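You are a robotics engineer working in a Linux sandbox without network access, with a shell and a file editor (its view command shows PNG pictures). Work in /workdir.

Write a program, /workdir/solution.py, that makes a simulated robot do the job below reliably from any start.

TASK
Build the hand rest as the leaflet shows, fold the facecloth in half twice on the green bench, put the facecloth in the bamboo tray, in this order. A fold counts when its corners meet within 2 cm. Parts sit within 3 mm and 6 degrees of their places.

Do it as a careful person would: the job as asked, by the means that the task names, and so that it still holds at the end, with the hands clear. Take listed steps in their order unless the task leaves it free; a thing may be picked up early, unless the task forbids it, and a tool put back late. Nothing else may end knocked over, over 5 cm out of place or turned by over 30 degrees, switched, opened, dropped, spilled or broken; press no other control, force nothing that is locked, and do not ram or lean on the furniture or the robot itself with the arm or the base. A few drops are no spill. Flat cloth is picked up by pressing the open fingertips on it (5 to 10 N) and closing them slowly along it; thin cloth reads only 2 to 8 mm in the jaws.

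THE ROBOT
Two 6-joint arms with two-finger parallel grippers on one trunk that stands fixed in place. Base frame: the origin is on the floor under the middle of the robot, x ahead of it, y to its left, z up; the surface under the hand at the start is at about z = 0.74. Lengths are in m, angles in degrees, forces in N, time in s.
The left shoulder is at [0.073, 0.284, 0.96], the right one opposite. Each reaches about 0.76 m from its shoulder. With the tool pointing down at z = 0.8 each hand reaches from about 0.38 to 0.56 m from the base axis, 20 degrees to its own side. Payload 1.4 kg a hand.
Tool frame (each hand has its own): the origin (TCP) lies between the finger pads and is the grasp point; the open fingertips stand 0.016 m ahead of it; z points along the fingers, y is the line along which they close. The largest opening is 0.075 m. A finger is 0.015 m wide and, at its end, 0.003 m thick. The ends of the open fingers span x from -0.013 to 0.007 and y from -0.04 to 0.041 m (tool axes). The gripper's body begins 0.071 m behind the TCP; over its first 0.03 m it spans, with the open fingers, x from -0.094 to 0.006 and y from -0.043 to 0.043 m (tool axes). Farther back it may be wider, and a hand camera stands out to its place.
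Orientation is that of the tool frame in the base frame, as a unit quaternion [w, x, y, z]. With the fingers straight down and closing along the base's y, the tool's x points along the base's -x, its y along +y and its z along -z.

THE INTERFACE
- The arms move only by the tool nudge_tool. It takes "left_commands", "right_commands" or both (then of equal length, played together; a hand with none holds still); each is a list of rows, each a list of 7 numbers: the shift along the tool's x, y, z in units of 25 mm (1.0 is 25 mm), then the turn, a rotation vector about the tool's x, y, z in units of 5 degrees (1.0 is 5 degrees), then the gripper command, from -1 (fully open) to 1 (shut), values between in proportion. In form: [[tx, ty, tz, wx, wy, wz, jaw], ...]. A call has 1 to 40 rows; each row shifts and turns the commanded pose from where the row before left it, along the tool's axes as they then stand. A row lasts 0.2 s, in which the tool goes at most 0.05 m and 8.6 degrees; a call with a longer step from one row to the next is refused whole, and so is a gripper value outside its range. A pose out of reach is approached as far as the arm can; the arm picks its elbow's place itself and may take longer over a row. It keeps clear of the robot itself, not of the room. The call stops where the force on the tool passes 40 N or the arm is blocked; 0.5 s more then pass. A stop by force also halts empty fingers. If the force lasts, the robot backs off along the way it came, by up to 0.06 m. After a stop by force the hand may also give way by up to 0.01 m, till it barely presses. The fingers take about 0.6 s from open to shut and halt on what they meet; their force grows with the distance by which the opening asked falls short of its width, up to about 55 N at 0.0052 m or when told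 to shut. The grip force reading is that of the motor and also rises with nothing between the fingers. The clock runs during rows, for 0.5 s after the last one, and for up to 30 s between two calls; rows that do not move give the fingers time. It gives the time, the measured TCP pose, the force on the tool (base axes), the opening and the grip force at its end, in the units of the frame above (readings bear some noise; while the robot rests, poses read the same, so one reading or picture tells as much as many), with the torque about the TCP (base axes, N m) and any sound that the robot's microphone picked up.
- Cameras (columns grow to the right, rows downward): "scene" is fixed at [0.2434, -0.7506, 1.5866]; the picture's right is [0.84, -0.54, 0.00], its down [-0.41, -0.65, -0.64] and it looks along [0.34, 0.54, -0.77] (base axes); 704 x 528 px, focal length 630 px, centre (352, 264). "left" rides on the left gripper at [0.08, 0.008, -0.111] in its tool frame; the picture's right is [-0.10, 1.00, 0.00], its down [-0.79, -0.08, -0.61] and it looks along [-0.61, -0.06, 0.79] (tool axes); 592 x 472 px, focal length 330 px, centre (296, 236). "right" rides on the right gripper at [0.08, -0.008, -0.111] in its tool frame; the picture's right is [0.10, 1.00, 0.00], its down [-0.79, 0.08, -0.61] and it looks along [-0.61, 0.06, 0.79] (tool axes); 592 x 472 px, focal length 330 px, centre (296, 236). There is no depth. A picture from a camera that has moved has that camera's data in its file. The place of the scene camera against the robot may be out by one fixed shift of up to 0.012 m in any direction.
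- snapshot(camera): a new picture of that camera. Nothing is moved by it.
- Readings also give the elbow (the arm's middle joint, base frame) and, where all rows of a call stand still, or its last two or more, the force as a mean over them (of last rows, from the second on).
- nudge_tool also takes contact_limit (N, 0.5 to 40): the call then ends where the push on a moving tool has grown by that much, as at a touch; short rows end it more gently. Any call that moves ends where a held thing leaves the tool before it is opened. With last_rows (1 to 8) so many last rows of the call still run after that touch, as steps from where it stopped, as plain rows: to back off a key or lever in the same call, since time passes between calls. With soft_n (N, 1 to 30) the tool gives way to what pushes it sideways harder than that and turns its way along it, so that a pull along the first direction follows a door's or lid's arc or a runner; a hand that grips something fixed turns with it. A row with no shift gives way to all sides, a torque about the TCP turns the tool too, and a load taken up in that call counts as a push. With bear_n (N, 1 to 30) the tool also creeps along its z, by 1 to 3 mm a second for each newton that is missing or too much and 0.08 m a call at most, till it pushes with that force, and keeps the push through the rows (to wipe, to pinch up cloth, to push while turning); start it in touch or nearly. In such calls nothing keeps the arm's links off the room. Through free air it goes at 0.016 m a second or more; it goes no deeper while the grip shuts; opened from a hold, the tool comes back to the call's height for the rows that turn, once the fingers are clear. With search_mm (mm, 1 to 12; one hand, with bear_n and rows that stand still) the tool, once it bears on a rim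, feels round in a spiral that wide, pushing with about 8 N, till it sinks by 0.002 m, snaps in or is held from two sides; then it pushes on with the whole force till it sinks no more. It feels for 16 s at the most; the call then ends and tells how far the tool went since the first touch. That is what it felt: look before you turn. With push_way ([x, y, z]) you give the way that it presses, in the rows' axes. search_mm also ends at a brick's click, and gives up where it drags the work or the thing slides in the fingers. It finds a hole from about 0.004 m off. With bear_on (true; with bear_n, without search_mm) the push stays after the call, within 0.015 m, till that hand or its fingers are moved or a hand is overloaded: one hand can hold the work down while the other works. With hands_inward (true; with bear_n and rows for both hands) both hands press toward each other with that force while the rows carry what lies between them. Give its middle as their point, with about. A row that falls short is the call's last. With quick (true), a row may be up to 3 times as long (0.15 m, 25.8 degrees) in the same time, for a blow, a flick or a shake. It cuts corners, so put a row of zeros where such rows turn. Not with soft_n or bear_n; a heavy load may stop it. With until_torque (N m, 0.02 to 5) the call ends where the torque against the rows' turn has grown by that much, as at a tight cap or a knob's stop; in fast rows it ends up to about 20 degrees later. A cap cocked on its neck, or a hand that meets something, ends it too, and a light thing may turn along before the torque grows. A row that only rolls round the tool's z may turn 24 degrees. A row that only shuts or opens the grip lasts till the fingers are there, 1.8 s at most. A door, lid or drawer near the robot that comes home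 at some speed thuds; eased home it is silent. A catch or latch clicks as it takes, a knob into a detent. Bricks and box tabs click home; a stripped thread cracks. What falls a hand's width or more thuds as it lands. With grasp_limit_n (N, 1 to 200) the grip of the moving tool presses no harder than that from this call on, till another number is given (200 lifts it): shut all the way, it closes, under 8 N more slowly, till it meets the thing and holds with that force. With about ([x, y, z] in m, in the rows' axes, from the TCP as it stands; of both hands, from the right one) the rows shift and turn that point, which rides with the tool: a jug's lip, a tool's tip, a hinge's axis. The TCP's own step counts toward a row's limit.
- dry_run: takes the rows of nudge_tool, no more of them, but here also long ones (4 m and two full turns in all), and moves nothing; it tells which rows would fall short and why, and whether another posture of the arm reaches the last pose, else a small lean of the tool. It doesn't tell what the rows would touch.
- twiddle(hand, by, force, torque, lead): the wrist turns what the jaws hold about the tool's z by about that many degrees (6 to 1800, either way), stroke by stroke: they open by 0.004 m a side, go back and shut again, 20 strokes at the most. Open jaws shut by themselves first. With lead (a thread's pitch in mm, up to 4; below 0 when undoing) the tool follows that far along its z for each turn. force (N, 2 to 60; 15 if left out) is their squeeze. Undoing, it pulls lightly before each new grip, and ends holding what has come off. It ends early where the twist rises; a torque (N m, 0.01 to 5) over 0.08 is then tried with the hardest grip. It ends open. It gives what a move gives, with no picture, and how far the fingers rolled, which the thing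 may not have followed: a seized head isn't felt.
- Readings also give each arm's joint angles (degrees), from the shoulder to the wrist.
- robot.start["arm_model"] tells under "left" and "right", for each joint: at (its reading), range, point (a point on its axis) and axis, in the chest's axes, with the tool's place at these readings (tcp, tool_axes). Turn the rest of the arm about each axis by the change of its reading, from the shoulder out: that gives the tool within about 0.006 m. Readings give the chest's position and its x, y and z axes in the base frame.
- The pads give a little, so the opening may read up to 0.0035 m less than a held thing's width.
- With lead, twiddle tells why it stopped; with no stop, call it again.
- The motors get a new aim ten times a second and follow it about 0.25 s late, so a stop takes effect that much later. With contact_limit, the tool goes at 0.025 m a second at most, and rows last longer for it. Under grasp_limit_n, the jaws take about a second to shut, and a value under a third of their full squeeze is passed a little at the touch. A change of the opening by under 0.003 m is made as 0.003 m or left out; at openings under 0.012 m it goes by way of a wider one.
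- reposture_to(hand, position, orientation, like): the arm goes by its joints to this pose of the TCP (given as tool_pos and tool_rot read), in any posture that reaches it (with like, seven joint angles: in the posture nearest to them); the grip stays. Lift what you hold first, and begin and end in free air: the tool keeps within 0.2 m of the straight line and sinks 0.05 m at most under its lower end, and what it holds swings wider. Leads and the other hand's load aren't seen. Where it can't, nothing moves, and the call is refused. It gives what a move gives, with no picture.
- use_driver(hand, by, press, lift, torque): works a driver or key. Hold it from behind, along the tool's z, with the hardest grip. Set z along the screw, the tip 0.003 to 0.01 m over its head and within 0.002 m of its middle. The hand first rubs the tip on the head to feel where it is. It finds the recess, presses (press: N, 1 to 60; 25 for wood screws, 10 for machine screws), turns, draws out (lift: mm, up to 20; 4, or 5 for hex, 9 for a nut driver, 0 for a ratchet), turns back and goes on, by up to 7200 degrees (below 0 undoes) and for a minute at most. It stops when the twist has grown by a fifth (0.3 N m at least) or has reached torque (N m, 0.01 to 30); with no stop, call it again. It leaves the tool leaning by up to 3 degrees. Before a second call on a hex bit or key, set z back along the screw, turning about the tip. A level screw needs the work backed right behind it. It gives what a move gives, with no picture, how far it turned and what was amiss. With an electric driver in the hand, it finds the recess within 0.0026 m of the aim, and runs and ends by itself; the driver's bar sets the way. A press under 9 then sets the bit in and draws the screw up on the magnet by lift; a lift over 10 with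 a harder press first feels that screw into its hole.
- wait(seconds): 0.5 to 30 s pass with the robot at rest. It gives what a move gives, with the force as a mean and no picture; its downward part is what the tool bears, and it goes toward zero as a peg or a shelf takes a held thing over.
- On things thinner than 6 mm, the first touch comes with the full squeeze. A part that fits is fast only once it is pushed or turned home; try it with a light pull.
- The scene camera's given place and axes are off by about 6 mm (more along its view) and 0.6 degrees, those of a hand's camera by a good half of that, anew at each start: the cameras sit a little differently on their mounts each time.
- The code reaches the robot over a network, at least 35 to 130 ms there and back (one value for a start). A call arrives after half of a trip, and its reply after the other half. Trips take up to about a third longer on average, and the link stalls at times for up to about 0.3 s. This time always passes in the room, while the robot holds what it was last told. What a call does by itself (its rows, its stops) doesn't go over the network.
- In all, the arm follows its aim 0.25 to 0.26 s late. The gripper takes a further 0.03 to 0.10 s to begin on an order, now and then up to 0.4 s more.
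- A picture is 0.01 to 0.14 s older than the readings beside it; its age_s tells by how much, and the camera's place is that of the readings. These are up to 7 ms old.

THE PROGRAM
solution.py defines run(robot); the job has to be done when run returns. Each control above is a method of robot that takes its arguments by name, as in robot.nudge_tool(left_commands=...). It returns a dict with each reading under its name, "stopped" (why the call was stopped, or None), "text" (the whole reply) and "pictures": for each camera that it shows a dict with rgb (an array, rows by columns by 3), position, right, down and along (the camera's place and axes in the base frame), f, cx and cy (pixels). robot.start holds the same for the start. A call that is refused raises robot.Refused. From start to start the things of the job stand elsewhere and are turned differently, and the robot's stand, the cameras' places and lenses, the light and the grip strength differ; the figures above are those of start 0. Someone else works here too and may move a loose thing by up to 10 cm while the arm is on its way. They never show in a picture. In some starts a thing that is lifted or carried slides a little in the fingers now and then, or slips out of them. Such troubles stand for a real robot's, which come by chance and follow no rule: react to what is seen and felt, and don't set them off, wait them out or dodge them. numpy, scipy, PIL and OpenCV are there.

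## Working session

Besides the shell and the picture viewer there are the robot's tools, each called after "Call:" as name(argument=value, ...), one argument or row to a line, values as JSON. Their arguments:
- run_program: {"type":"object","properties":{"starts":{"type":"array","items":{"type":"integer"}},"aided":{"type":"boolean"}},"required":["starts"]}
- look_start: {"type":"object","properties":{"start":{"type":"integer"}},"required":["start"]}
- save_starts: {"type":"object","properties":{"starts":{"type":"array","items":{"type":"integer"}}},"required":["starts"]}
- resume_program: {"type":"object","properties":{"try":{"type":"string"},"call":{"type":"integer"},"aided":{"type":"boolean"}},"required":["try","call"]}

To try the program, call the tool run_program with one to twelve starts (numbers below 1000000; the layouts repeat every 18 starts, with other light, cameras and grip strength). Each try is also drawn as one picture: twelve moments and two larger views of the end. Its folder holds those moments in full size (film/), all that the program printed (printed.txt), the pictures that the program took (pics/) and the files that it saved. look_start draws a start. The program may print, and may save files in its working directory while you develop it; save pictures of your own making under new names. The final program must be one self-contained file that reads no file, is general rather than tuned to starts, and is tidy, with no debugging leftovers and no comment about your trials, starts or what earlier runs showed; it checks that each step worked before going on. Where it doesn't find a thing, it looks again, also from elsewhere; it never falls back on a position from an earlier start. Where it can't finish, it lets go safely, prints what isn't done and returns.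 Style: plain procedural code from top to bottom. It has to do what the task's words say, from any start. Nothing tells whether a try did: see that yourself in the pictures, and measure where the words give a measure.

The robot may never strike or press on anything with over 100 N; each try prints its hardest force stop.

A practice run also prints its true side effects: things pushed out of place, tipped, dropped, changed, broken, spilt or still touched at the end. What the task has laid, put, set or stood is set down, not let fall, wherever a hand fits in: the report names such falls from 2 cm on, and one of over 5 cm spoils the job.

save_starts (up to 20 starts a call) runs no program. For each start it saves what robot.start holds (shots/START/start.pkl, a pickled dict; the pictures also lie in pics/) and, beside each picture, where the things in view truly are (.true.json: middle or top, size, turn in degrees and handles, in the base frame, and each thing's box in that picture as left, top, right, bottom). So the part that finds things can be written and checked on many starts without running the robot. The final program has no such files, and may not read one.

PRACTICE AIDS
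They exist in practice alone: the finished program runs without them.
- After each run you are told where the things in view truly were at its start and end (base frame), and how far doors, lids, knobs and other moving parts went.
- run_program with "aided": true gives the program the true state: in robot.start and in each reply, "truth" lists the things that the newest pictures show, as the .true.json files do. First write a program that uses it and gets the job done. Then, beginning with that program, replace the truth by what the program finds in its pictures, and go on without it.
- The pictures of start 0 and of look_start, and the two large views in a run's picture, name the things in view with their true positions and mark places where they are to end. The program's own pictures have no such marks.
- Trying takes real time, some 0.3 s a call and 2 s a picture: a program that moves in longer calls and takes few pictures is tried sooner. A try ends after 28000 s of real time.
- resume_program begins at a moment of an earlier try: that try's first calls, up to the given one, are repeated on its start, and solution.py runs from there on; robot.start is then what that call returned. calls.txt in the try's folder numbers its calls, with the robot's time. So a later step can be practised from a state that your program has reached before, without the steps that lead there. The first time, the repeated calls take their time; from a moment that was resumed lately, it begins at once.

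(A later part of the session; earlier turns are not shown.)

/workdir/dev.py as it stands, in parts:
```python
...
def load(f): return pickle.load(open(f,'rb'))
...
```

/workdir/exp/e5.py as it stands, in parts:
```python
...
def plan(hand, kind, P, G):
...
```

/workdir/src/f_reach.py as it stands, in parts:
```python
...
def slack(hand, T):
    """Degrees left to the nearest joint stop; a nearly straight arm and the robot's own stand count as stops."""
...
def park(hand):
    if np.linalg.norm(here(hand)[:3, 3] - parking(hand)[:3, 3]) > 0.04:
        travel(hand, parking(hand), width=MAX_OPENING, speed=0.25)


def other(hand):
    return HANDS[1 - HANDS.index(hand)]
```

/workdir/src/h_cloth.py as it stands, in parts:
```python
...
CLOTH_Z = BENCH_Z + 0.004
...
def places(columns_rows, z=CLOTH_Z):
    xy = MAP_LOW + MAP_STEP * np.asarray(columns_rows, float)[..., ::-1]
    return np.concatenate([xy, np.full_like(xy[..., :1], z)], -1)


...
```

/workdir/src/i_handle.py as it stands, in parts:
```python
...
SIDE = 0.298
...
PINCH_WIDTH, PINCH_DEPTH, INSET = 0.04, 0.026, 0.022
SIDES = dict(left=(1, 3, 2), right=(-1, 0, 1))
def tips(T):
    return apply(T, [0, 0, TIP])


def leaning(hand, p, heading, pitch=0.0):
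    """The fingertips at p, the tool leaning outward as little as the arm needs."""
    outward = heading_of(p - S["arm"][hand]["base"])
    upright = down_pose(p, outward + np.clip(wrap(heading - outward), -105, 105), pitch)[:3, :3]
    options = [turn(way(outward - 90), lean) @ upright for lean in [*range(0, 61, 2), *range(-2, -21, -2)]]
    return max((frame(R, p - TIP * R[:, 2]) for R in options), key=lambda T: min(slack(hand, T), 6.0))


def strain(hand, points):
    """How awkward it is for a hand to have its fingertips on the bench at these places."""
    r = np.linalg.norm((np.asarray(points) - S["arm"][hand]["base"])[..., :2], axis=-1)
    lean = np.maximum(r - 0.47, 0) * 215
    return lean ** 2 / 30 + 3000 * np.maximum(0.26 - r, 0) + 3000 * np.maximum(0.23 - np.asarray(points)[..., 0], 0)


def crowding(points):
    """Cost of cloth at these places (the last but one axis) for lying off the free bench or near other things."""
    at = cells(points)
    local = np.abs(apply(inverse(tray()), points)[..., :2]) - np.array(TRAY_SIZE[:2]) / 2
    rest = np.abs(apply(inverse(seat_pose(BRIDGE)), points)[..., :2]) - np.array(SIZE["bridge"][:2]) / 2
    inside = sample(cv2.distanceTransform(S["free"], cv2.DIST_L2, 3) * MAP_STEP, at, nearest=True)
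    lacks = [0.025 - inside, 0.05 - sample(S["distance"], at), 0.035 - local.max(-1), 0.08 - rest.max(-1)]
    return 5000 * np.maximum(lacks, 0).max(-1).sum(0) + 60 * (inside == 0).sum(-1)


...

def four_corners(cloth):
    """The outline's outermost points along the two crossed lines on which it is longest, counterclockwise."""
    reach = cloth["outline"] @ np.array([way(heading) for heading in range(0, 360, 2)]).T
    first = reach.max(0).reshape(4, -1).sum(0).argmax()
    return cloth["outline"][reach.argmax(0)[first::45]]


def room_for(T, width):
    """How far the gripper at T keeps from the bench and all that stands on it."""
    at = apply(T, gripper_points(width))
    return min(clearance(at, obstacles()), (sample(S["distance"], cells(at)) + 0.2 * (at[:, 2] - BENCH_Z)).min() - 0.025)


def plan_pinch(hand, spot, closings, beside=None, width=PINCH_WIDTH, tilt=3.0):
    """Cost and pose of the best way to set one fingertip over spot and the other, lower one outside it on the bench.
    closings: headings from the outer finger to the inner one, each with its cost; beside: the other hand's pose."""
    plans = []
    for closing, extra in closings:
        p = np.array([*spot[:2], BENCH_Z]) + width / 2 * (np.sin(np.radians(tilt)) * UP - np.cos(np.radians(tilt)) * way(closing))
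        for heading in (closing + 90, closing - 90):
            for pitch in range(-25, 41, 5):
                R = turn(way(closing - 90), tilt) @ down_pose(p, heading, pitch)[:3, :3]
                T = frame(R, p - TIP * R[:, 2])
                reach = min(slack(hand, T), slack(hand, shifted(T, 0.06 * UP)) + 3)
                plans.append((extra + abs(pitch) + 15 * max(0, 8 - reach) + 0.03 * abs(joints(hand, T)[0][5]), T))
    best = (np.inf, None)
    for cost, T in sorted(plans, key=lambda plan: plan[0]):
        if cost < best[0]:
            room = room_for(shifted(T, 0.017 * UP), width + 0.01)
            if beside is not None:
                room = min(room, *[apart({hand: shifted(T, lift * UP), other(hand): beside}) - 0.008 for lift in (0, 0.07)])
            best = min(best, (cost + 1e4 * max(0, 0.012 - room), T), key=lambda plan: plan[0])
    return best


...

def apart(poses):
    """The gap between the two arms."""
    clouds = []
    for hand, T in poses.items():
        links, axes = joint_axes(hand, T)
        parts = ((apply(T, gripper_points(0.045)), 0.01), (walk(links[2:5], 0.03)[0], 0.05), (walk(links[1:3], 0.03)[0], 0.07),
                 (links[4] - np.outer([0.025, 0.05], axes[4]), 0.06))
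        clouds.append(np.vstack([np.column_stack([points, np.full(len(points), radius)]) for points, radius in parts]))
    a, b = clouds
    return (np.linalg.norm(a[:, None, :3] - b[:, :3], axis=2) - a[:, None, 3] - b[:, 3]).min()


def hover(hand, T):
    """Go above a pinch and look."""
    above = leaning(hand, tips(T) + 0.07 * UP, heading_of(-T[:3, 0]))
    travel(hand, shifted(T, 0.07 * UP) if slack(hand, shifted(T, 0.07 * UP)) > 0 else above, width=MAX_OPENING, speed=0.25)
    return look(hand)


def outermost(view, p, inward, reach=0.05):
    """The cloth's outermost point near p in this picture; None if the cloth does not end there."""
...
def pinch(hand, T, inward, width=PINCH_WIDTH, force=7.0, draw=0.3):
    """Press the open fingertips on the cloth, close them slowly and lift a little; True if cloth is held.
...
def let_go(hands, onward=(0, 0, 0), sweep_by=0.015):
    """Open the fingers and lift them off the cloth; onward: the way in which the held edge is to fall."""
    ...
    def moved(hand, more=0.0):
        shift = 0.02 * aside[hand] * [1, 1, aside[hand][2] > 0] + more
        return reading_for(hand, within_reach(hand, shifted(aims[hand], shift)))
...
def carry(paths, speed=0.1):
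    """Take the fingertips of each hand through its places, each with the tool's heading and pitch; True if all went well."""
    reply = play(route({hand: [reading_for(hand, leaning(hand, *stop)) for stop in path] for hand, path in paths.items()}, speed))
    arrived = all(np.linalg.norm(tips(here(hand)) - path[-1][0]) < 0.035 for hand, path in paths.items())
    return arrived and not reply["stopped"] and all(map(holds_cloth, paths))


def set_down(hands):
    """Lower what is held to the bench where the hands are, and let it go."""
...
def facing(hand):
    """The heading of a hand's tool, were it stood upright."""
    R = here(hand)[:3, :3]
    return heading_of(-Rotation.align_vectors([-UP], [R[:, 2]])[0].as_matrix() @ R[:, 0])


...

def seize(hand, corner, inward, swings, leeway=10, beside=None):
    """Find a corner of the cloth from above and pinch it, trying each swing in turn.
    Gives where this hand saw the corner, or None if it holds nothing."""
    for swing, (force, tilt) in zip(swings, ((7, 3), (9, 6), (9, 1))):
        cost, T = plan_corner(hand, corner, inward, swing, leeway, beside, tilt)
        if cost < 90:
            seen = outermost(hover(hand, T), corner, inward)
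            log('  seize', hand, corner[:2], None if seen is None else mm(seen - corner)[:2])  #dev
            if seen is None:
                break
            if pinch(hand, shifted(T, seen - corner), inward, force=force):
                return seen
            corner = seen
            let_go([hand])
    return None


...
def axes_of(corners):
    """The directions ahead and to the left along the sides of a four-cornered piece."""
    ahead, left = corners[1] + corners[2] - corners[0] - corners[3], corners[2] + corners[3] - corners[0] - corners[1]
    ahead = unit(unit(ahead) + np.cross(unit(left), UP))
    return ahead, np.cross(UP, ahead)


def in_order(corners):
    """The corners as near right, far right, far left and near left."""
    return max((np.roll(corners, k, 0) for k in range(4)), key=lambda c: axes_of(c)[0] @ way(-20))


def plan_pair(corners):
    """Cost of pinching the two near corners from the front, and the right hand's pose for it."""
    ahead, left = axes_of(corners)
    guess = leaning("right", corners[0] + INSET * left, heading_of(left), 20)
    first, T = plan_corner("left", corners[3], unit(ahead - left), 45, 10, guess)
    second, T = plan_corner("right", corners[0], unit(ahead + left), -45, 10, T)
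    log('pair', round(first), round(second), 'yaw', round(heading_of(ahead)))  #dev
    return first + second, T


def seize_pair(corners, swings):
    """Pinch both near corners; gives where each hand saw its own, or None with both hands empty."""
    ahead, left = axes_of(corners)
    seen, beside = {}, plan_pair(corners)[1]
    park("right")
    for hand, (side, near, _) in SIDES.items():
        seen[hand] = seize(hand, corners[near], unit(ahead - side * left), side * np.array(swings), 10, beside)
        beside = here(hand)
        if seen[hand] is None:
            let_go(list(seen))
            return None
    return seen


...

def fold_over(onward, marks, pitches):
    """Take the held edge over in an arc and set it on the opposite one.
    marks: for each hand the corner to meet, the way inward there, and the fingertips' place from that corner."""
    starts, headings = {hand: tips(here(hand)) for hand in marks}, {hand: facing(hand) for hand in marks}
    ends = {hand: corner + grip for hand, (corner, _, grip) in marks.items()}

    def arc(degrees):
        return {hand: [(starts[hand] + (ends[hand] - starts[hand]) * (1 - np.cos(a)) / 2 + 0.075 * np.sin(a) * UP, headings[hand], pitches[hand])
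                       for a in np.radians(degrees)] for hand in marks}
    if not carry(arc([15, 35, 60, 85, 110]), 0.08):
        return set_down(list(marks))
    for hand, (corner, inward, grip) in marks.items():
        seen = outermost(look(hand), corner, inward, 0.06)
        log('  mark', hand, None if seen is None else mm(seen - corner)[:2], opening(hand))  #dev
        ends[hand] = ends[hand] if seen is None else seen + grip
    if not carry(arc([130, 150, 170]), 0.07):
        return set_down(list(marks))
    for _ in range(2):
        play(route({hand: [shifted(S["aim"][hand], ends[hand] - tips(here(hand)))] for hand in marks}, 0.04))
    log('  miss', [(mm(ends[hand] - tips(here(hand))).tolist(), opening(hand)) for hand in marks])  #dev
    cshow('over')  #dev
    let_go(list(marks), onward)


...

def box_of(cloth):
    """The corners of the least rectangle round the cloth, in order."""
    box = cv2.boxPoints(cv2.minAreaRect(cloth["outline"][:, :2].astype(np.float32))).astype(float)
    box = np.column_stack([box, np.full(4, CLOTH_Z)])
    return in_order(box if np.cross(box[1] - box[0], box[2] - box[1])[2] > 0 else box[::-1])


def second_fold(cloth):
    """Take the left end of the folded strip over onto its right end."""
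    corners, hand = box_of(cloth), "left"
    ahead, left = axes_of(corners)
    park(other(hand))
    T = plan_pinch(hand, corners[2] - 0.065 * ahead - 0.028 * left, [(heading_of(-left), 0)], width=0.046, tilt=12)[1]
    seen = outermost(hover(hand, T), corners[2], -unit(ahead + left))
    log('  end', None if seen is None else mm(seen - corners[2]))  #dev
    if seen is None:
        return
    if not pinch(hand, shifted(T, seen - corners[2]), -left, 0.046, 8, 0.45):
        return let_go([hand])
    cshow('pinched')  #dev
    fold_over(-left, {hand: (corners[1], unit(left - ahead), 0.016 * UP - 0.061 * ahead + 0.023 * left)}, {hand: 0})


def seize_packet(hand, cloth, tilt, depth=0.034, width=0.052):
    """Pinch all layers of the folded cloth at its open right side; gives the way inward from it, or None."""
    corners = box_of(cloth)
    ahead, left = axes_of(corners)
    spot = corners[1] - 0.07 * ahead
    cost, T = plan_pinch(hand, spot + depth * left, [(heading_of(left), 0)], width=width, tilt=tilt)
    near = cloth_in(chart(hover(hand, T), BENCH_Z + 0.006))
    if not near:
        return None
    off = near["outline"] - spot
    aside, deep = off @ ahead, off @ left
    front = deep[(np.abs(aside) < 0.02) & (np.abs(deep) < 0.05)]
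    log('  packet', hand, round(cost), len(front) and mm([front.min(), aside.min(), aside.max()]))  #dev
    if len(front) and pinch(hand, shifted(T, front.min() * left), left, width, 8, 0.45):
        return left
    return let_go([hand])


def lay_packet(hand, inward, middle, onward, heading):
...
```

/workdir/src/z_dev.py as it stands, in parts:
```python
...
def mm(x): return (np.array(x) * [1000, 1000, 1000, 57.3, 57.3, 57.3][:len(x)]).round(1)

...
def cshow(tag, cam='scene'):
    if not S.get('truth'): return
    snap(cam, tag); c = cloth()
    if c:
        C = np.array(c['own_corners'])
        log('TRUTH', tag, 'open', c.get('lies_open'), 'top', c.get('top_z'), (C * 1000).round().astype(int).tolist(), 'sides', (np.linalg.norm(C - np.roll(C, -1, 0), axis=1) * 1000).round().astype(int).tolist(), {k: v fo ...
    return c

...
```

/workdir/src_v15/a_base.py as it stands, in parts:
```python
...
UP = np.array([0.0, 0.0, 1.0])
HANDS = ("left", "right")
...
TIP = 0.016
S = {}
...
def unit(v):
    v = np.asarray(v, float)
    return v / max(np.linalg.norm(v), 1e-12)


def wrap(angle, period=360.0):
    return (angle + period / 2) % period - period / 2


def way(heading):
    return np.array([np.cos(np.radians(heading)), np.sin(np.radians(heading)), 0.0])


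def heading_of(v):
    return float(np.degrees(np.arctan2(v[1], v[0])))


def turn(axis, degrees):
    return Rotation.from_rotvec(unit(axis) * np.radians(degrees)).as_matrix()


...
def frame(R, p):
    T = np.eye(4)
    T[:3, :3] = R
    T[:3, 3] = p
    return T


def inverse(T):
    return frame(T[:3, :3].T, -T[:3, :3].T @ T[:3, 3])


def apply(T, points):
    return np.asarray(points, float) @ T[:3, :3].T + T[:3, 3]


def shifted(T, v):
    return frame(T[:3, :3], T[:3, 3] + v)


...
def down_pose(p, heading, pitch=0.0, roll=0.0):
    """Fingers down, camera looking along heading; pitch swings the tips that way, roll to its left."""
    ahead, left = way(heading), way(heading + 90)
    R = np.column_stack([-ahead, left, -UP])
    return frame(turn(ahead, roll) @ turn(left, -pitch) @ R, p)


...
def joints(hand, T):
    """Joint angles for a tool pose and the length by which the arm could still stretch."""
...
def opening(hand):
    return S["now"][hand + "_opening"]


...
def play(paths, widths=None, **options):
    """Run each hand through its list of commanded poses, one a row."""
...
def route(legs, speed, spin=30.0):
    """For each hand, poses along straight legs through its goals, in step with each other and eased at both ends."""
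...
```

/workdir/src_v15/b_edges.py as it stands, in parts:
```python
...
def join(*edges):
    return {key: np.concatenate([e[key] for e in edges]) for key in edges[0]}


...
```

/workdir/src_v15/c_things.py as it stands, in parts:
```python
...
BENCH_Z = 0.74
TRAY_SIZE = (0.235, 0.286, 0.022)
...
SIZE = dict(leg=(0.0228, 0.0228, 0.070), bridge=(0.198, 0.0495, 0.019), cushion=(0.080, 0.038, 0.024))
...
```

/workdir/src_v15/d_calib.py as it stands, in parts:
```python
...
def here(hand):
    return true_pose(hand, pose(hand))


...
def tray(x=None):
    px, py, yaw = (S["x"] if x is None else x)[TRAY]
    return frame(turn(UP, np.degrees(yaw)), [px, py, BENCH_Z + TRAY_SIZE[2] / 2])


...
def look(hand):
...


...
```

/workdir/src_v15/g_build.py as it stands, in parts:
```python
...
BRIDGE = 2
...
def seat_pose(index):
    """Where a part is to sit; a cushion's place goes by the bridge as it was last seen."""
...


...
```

```bash
cd /workdir; cp -r src src_v17; python3 - <<'EOF'
s=open('src/i_handle.py').read()
s=s.replace('''def leaning(hand, p, heading, pitch=0.0):''','''def leaning(hand, p, heading, pitch=0.0, roll=0.0):''')
s=s.replace('''-105, 105), pitch)[:3, :3]''','''-105, 105), pitch, roll)[:3, :3]''')
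s=s.replace('''    """How awkward it is for a hand to have its fingertips on the bench at these places."""
    r = np.linalg.norm((np.asarray(points) - S["arm"][hand]["base"])[..., :2], axis=-1)
    lean = np.maximum(r - 0.47, 0) * 215
''','''    """How awkward it is for a hand to have its fingertips at these places."""
    r, z = np.linalg.norm((np.asarray(points) - S["arm"][hand]["base"])[..., :2], axis=-1), np.asarray(points)[..., 2] - BENCH_Z
    lean = np.maximum(r - 0.47 + 2 * z * z, 0) * 215 * (1 - z)
''')
s=s.replace('''def crowding(points):''','''def beyond(points, T, size):
    """How far these places lie outside the footprint of a box."""
    return (np.abs(apply(inverse(T), points)[..., :2]) - np.array(size[:2]) / 2).max(-1)


def crowding(points):''')
s=s.replace('''    local = np.abs(apply(inverse(tray()), points)[..., :2]) - np.array(TRAY_SIZE[:2]) / 2
    rest = np.abs(apply(inverse(seat_pose(BRIDGE)), points)[..., :2]) - np.array(SIZE["bridge"][:2]) / 2
''','')
s=s.replace('''0.035 - local.max(-1), 0.08 - rest.max(-1)]''','''0.035 - beyond(points, tray(), TRAY_SIZE),
             0.08 - beyond(points, seat_pose(BRIDGE), SIZE["bridge"])]''')
s=s.replace('''def four_corners(cloth):''','''def strip_place():
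    """Where the once folded cloth is to lie, lengthwise ahead of the robot: the frame of its near right corner."""
    xs, ys, yaws = (a.ravel() for a in np.meshgrid(np.arange(0.26, 0.42, 0.01), np.arange(-0.1, 0.3, 0.01), np.arange(0, 31, 5)))
    turns, origins = Rotation.from_rotvec(np.outer(np.radians(yaws), UP)).as_matrix(), np.column_stack([xs, ys, 0 * xs + CLOTH_Z])

    def at(*points):
        return np.einsum("nij,kj->nki", turns, points) + origins[:, None]
    cost = crowding(at(*[(a, b, 0) for a in np.linspace(0, SIDE, 5) for b in (0, 0.18)])) + 0.1 * np.maximum(15 - yaws, 0) ** 2
    cost += strain("left", at((0.28, -0.036, 0.3), (0.28, 0.02, 0), (0, 0.15, 0))) @ [0.5, 1, 1]
    cost += strain("right", at((0.02, 0.18, 0.095), (0.2, 0.02, 0))) @ [0.5, 1.5]
    cost += 5000 * np.maximum(0.03 - beyond(at((0.02, -0.125, 0), (0.18, -0.125, 0)), seat_pose(BRIDGE), SIZE["bridge"]), 0).max(1)
    log('strip', origins[cost.argmin()][:2], yaws[cost.argmin()], round(cost.min()))  #dev
    return frame(turns[cost.argmin()], origins[cost.argmin()])


def four_corners(cloth):''')
open('src/i_handle.py','w').write(s)
EOF
cat > exp/k33.py <<'EOF'
exec(open('/workdir/exp/lay.py').read().split("if __name__")[0])
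def log(*a): print(*a,end=' ')
def lean_of(T): return np.degrees(np.arccos(-T[2,2]))
seen={}
for d in sorted(glob.glob('/workdir/runs/0[12][689]_start*'),reverse=True):
    s=int(d.split('start')[1])%18; fs=sorted(glob.glob(d+'/snap_*survey*'))
    if s not in seen and fs: seen[s]=fs[-1]
pickle.dump(seen,open('exp/states.pkl','wb'))
for s in sorted(seen):
    r=load(seen[s]); S.update(r['S']); S['loose']=[]; S['built']={k:seat_pose(k) if False else None for k in range(0)}
    print(s,end=' '); F=strip_place(); yaw=heading_of(F[:3,0]); out=[]
    for l,z in ((-0.036,0.305),(0.039,0.225),(0.109,0.165),(0.18,0.095),(0.09,0.06),(0.016,0.009)):
        P={'right':leaning('right',apply(F,[INSET,l,z]),yaw,0,30),'left':leaning('left',apply(F,[SIDE-INSET,l,z]),yaw,0,-20)}
        out.append('%d/%d g%d'%(lean_of(P['left']),lean_of(P['right']),1000*apart(P))+('!' if min(slack(h,P[h]) for h in P)<5 else ''))
    out.append('||')
    for a,z in ((0.02,0.0),(0.02,0.15),(0.2,0.015)):
        P={'right':leaning('right',apply(F,[a,INSET,z]),yaw+90,30),'left':leaning('left',apply(F,[a,0.15-INSET,z]),yaw-90,30)}
        out.append('%d/%d g%d'%(lean_of(P['left']),lean_of(P['right']),1000*apart(P))+('!' if min(slack(h,P[h]) for h in P)<5 else ''))
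    print(' '.join(out))
EOF
python3 exp/k33.py; grep -n "def seat_pose" -A8 src/*.py; grep -n "def part_boxes" -A8 src/*.py
```

```text
0 strip [ 0.27 -0.03] 10 55 49/29 g53 32/29 g30 22/29 g35 20/29 g41 20/29 g41 22/29 g36 || 26/29 g3 29/29 g10 29/29 g10
1 strip [0.33 0.1 ] 5 149 53/32 g60 39/31 g31 32/35 g27 26/42 g40 26/29 g20 29/29 g21 || 29/29 g10 29/29 g10 29/41 g31
2 strip [ 0.31 -0.  ] 5 96 55/29 g63 41/29 g35 31/29 g22 24/29 g26 27/29 g26 31/29 g27 || 29/29 g10 29/29 g10 29/29 g10
3 strip [ 0.27 -0.05] 15 44 46/32 g56 29/29 g31 20/29 g41 20/29 g41 20/29 g41 20/29 g41 || 24/29 g0 29/29 g10 29/29 g10
4 strip [0.34 0.06] 15 128 51/36 g74 37/31 g33 28/31 g27 22/36 g44 24/29 g29 28/29 g28 || 28/29 g7 29/29 g10 29/42 g30
5 strip [ 0.3 -0. ] 10 78 50/31 g59 34/29 g28 25/29 g28 20/29 g37 22/29 g35 26/29 g30 || 27/29 g4 29/29 g10 29/29 g10
6 strip [ 0.27 -0.05] 15 44 46/32 g56 29/29 g31 20/29 g41 20/29 g41 20/29 g41 20/29 g41 || 26/29 g2 29/29 g10 29/29 g10
7 strip [ 0.27 -0.05] 15 44 46/33 g60 29/29 g31 20/29 g41 20/29 g41 20/29 g41 20/29 g41 || 24/29 g0 29/29 g10 29/29 g10
8 strip [ 0.32 -0.01] 25 69 46/36 g76 27/29 g32 20/29 g41 20/29 g41 20/29 g41 20/29 g41 || 24/29 g0 29/29 g10 29/34 g16
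9 strip [ 0.27 -0.05] 15 44 46/32 g56 29/29 g31 20/29 g41 20/29 g41 20/29 g41 20/29 g41 || 26/29 g2 29/29 g10 29/29 g10
10 strip [ 0.31 -0.02] 5 95 57/29 g68 41/29 g36 31/29 g23 24/29 g26 27/29 g27 33/29 g27 || 29/29 g10 29/29 g10 29/29 g10
11 strip [ 0.3  -0.04] 30 63 39/35 g69 21/29 g39 20/29 g41 20/29 g41 20/29 g41 20/29 g41 || 11/29 g-25 29/29 g10 29/31 g13
13 strip [ 0.27 -0.05] 15 44 46/30 g53 29/29 g31 20/29 g41 20/29 g41 20/29 g41 20/29 g41 || 24/29 g0 29/29 g10 29/29 g10
14 strip [ 0.3  -0.02] 5 87 56/29 g65 40/29 g33 30/29 g23 23/29 g28 26/29 g28 31/29 g28 || 29/29 g10 29/29 g10 29/29 g10
15 strip [0.35 0.03] 30 130 46/39 g86 29/32 g43 20/31 g44 20/31 g44 20/29 g41 20/29 g41 || 23/29 g-2 29/29 g10 29/42 g23
16 strip [ 0.3  -0.04] 15 63 51/32 g69 34/29 g32 23/29 g33 20/29 g41 20/29 g41 24/29 g34 || 28/29 g6 29/29 g10 29/29 g10
src/g_build.py:86:def seat_pose(index):
src/g_build.py-87-    """Where a part is to sit; a cushion's place goes by the bridge as it was last seen."""
src/g_build.py-88-    kind, middle, _ = SEATS[index]
src/g_build.py-89-    if kind == "cushion" and BRIDGE in S["built"]:
src/g_build.py-90-        return tray() @ S["built"][BRIDGE]["T"] @ frame(np.eye(3), np.subtract(middle, SEATS[BRIDGE][1]))
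src/g_build.py-91-    return tray() @ frame(np.eye(3), middle)
src/g_build.py-92-
src/g_build.py-93-
src/g_build.py-94-def likes(kind, T):
src/e_find.py:165:def part_boxes(but=None):
src/e_find.py-166-    """Pose and size of each known part that is not in a hand."""
src/e_find.py-167-    return [(tray() @ part["T"], SIZE[part["kind"]]) for part in S["loose"] + list(S["built"].values()) if part is not but]
```

```bash
cd /workdir; python3 - <<'EOF'
s=open('src/i_handle.py').read()
s=s.replace("(0.28, 0.02, 0), (0, 0.15, 0))) @ [0.5, 1, 1]","(0.28, 0.02, 0), (0.02, 0.2, 0))) @ [0.5, 1, 1]")
i=s.index('def plan_pinch('); j=s.index('def apart(')
s=s[:i]+'''def plan_pinch(hand, spot, closings, beside=None, width=PINCH_WIDTH, tilt=3.0, toward=None):
    """Cost and pose of the best way to set one fingertip over spot and the other, lower one outside it on the bench.
    closings: headings from the outer finger to the inner one, each with its cost; beside: the other hand's pose;
    toward: a side that the tool has to face."""
    plans = []
    for closing, extra in closings:
        p = np.array([*spot[:2], BENCH_Z]) + width / 2 * (np.sin(np.radians(tilt)) * UP - np.cos(np.radians(tilt)) * way(closing))
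        for heading in (closing + 90, closing - 90):
            for pitch in range(-25, 41, 5) if toward is None or way(heading) @ toward > 0 else ():
                R = turn(way(closing - 90), tilt) @ down_pose(p, heading, pitch)[:3, :3]
                T = frame(R, p - TIP * R[:, 2])
                reach = min(slack(hand, T), slack(hand, shifted(T, 0.06 * UP)) + 3)
                plans.append((extra + abs(pitch) + 15 * max(0, 8 - reach) + 0.03 * abs(joints(hand, T)[0][5]), T))
    best = (np.inf, None)
    for cost, T in sorted(plans, key=lambda plan: plan[0]):
        if cost < best[0]:
            room = room_for(shifted(T, 0.017 * UP), width + 0.01)
            if beside is not None:
                room = min(room, *[apart({hand: shifted(T, lift * UP), other(hand): beside}) + 0.002 for lift in (0, 0.03, 0.07)])
            best = min(best, (cost + 1e4 * max(0, 0.012 - room), T), key=lambda plan: plan[0])
    return best


def plan_corner(hand, corner, inward, swing, leeway=10, deeper=0.0, **options):
    """A pinch at a corner that closes about this many degrees off the way inward."""
    spot = corner + (PINCH_DEPTH + 0.005 * abs(swing) / 45) * inward + deeper * way(heading_of(inward) + swing)
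    closings = [(heading_of(inward) + swing + d, d * d / 60) for d in range(-leeway, leeway + 1, 10) if abs(swing + d) < 56]
    return plan_pinch(hand, spot, closings, **options)


'''+s[j:]
s=s.replace('''def seize(hand, corner, inward, swings, leeway=10, beside=None):''','''def seize(hand, corner, inward, swings, leeway=10, **options):''')
s=s.replace('''plan_corner(hand, corner, inward, swing, leeway, beside, tilt)''','''plan_corner(hand, corner, inward, swing, leeway, tilt=tilt, **options)''')
s=s.replace('''unit(ahead - left), 45, 10, guess)''','''unit(ahead - left), 45, beside=guess, toward=left)''')
s=s.replace('''unit(ahead + left), -45, 10, T)''','''unit(ahead + left), -45, beside=T)''')
s=s.replace('''def seize_pair(corners, swings):''','''def seize_pair(corners, swings, **options):''')
s=s.replace('''side * np.array(swings), 10, beside)''','''side * np.array(swings), beside=beside, **options)''')
i=s.index('def fold_over('); j=s.index('def box_of(')
s=s[:i]+'''def find_marks(marks, reach):
    """Let each hand look for the corner that it is to meet; gives those that were seen."""
    seen = {hand: outermost(look(hand), corner, inward, reach) for hand, (corner, inward) in marks.items()}
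    log('  marks', [(None if p is None else mm(p - marks[hand][0])[:2].tolist(), opening(hand)) for hand, p in seen.items()])  #dev
    return {hand: p for hand, p in seen.items() if p is not None}


def land(ends, attitudes, onward):
    """Bring the fingertips down to their ends and let the held edge fall onward."""
    if not carry({hand: [(end - back * onward + z * UP, *attitudes[hand]) for back, z in ((0.035, 0.028), (0.008, 0.01))] for hand, end in ends.items()}, 0.07):
        return set_down(HANDS)
    for _ in range(2):
        play(route({hand: [shifted(S["aim"][hand], end - tips(here(hand)))] for hand, end in ends.items()}, 0.04))
    log('  miss', [(mm(ends[hand] - tips(here(hand))).tolist(), opening(hand)) for hand in ends])  #dev
    cshow('over')  #dev
    let_go(HANDS, onward)


def first_fold(cloth):
    """Hang the cloth by its near corners, swing it a quarter round, lay half of it out to the left and fold the rest back."""
    corners, F = in_order(four_corners(cloth)), strip_place()
    ahead, left, yaw = F[:3, 0], F[:3, 1], heading_of(F[:3, 0])
    if not seize_pair(corners, (45, 45, 35), toward=axes_of(corners)[1]):
        return
    cshow('pinched')  #dev
    starts, rolls = {hand: tips(here(hand)) for hand in HANDS}, dict(left=-20, right=30)
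    line, width = heading_of(starts["left"] - starts["right"]), np.linalg.norm(starts["left"] - starts["right"])
    along = dict(left=(SIDE + width) / 2, right=(SIDE - width) / 2)
    top = apply(F, [along["right"], -0.036, 0.305])
    swing = {hand: [] for hand in HANDS}
    for s, t in [(0.02, 0), (0.1, 0), (0.25, 0), (0.6, 0), (0.9, 0), (1, 0.2), (1, 0.4), (1, 0.6), (1, 0.8), (1, 1)]:
        p, heading = starts["right"] + (top - starts["right"]) * [t, t, s], line + t * wrap(yaw - line)
        for hand in HANDS:
            swing[hand].append((p + width * way(heading) * (hand == "left"), heading + (1 - t) * wrap(facing(hand) - line), 0, t * rolls[hand]))
    attitudes = {hand: (yaw, 0, rolls[hand]) for hand in HANDS}
    lay = {hand: [(apply(F, [along[hand], b, z]), *attitudes[hand]) for b, z in
                  ((-0.016, 0.265), (0.039, 0.225), (0.109, 0.165), (0.18, 0.095), (0.135, 0.075), (0.085, 0.058))] for hand in HANDS}
    if not carry(swing, 0.12):
        return set_down(HANDS)
    cshow('hang')  #dev
    if not carry(lay, 0.09):
        return set_down(HANDS)
    cshow('laid')  #dev
    marks = dict(left=(apply(F, [SIDE, 0, 0]), unit(left - ahead)), right=(F[:3, 3], unit(left + ahead)))
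    seen = find_marks(marks, 0.06)
    if len(seen) < 2:
        return set_down(HANDS)
    ends = {hand: seen[hand] + 0.009 * UP + (INSET - 0.006) * left + (0.006 - side * (INSET - 0.003)) * ahead for hand, (side, _, _) in SIDES.items()}
    land(ends, attitudes, -left)


'''+s[j:]
i=s.index('def second_fold('); j=s.index('def seize_packet(')
s=s[:i]+'''def second_fold(cloth):
    """Pinch both layers at the two near corners of the strip, draw it nearer and take them over onto the far ones."""
    corners = box_of(cloth)
    ahead, left = axes_of(corners)
    park("left")
    beside, pitches = leaning("left", corners[3] + INSET * (ahead - left), heading_of(-left), 30), {}
    for hand in ("right", "left"):
        side, near, _ = SIDES[hand]
        inward = unit(ahead - side * left)
        cost, T = plan_corner(hand, corners[near], inward, side * 45, 0, 0.006, beside=beside, width=0.046, tilt=12, toward=-side * left)
        seen = outermost(hover(hand, T), corners[near], inward) if cost < 150 else None
        log('  end', hand, round(cost), 'pitch', round(np.degrees(np.arcsin(-side * T[:3, 2] @ left))), None if seen is None else mm(seen - corners[near]))  #dev
        if seen is None or not pinch(hand, shifted(T, seen - corners[near]), ahead, 0.046, 8, 0.45):
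            return let_go([*pitches, hand])
        beside, pitches[hand] = here(hand), np.degrees(np.arcsin(-side * T[:3, 2] @ left))
    cshow('pinched')  #dev
    attitudes = {hand: (heading_of(-side * left), pitches[hand]) for hand, (side, _, _) in SIDES.items()}
    starts = {hand: tips(here(hand)) for hand in HANDS}
    drag = next((d for d in np.arange(0, 0.12, 0.01) if strain("right", corners[1] - d * ahead) < 14), 0.12)
    length = (corners[1] - starts["right"]) @ ahead - drag
    lift = [(0, 0.04 + 0.3 * drag), (0, 0.055 + drag)] if drag else [(0.01, 0.025), (0.05, 0.06)]
    arc = lift + [(max(length - 0.17, 0), 0.07 + 0.4 * drag), (length - 0.125, 0.065), (length - 0.085, 0.04)]
    log('  drag', drag, length)  #dev
    if not carry({hand: [(starts[hand] * [1, 1, 0] + s * ahead + (CLOTH_Z + z) * UP, *attitudes[hand]) for s, z in arc] for hand in HANDS}, 0.08):
        return set_down(HANDS)
    cshow('laid')  #dev
    seen = find_marks({hand: (corners[far] - drag * ahead, -unit(ahead + side * left)) for hand, (side, _, far) in SIDES.items()}, 0.06)
    if not seen:
        return set_down(HANDS)
    shift = np.mean([p - corners[SIDES[hand][2]] for hand, p in seen.items()], axis=0)
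    land({hand: seen.get(hand, corners[far] + shift) + 0.016 * UP - 0.023 * ahead - side * (INSET - 0.001) * left for hand, (side, _, far) in SIDES.items()}, attitudes, ahead)


'''+s[j:]
s=s.replace('''        shift = 0.02 * aside[hand] * [1, 1, aside[hand][2] > 0] + more''','''        shift = 0.02 * aside[hand] * [1, 1, np.sign(aside[hand][2])] + more''')
open('src/i_handle.py','w').write(s)
EOF
sed -n '/^def hover/,/^def outermost/p' src/i_handle.py
```

```text
def hover(hand, T):
    """Go above a pinch and look."""
    above = leaning(hand, tips(T) + 0.07 * UP, heading_of(-T[:3, 0]))
    travel(hand, shifted(T, 0.07 * UP) if slack(hand, shifted(T, 0.07 * UP)) > 0 else above, width=MAX_OPENING, speed=0.25)
    return look(hand)


def outermost(view, p, inward, reach=0.05):
```

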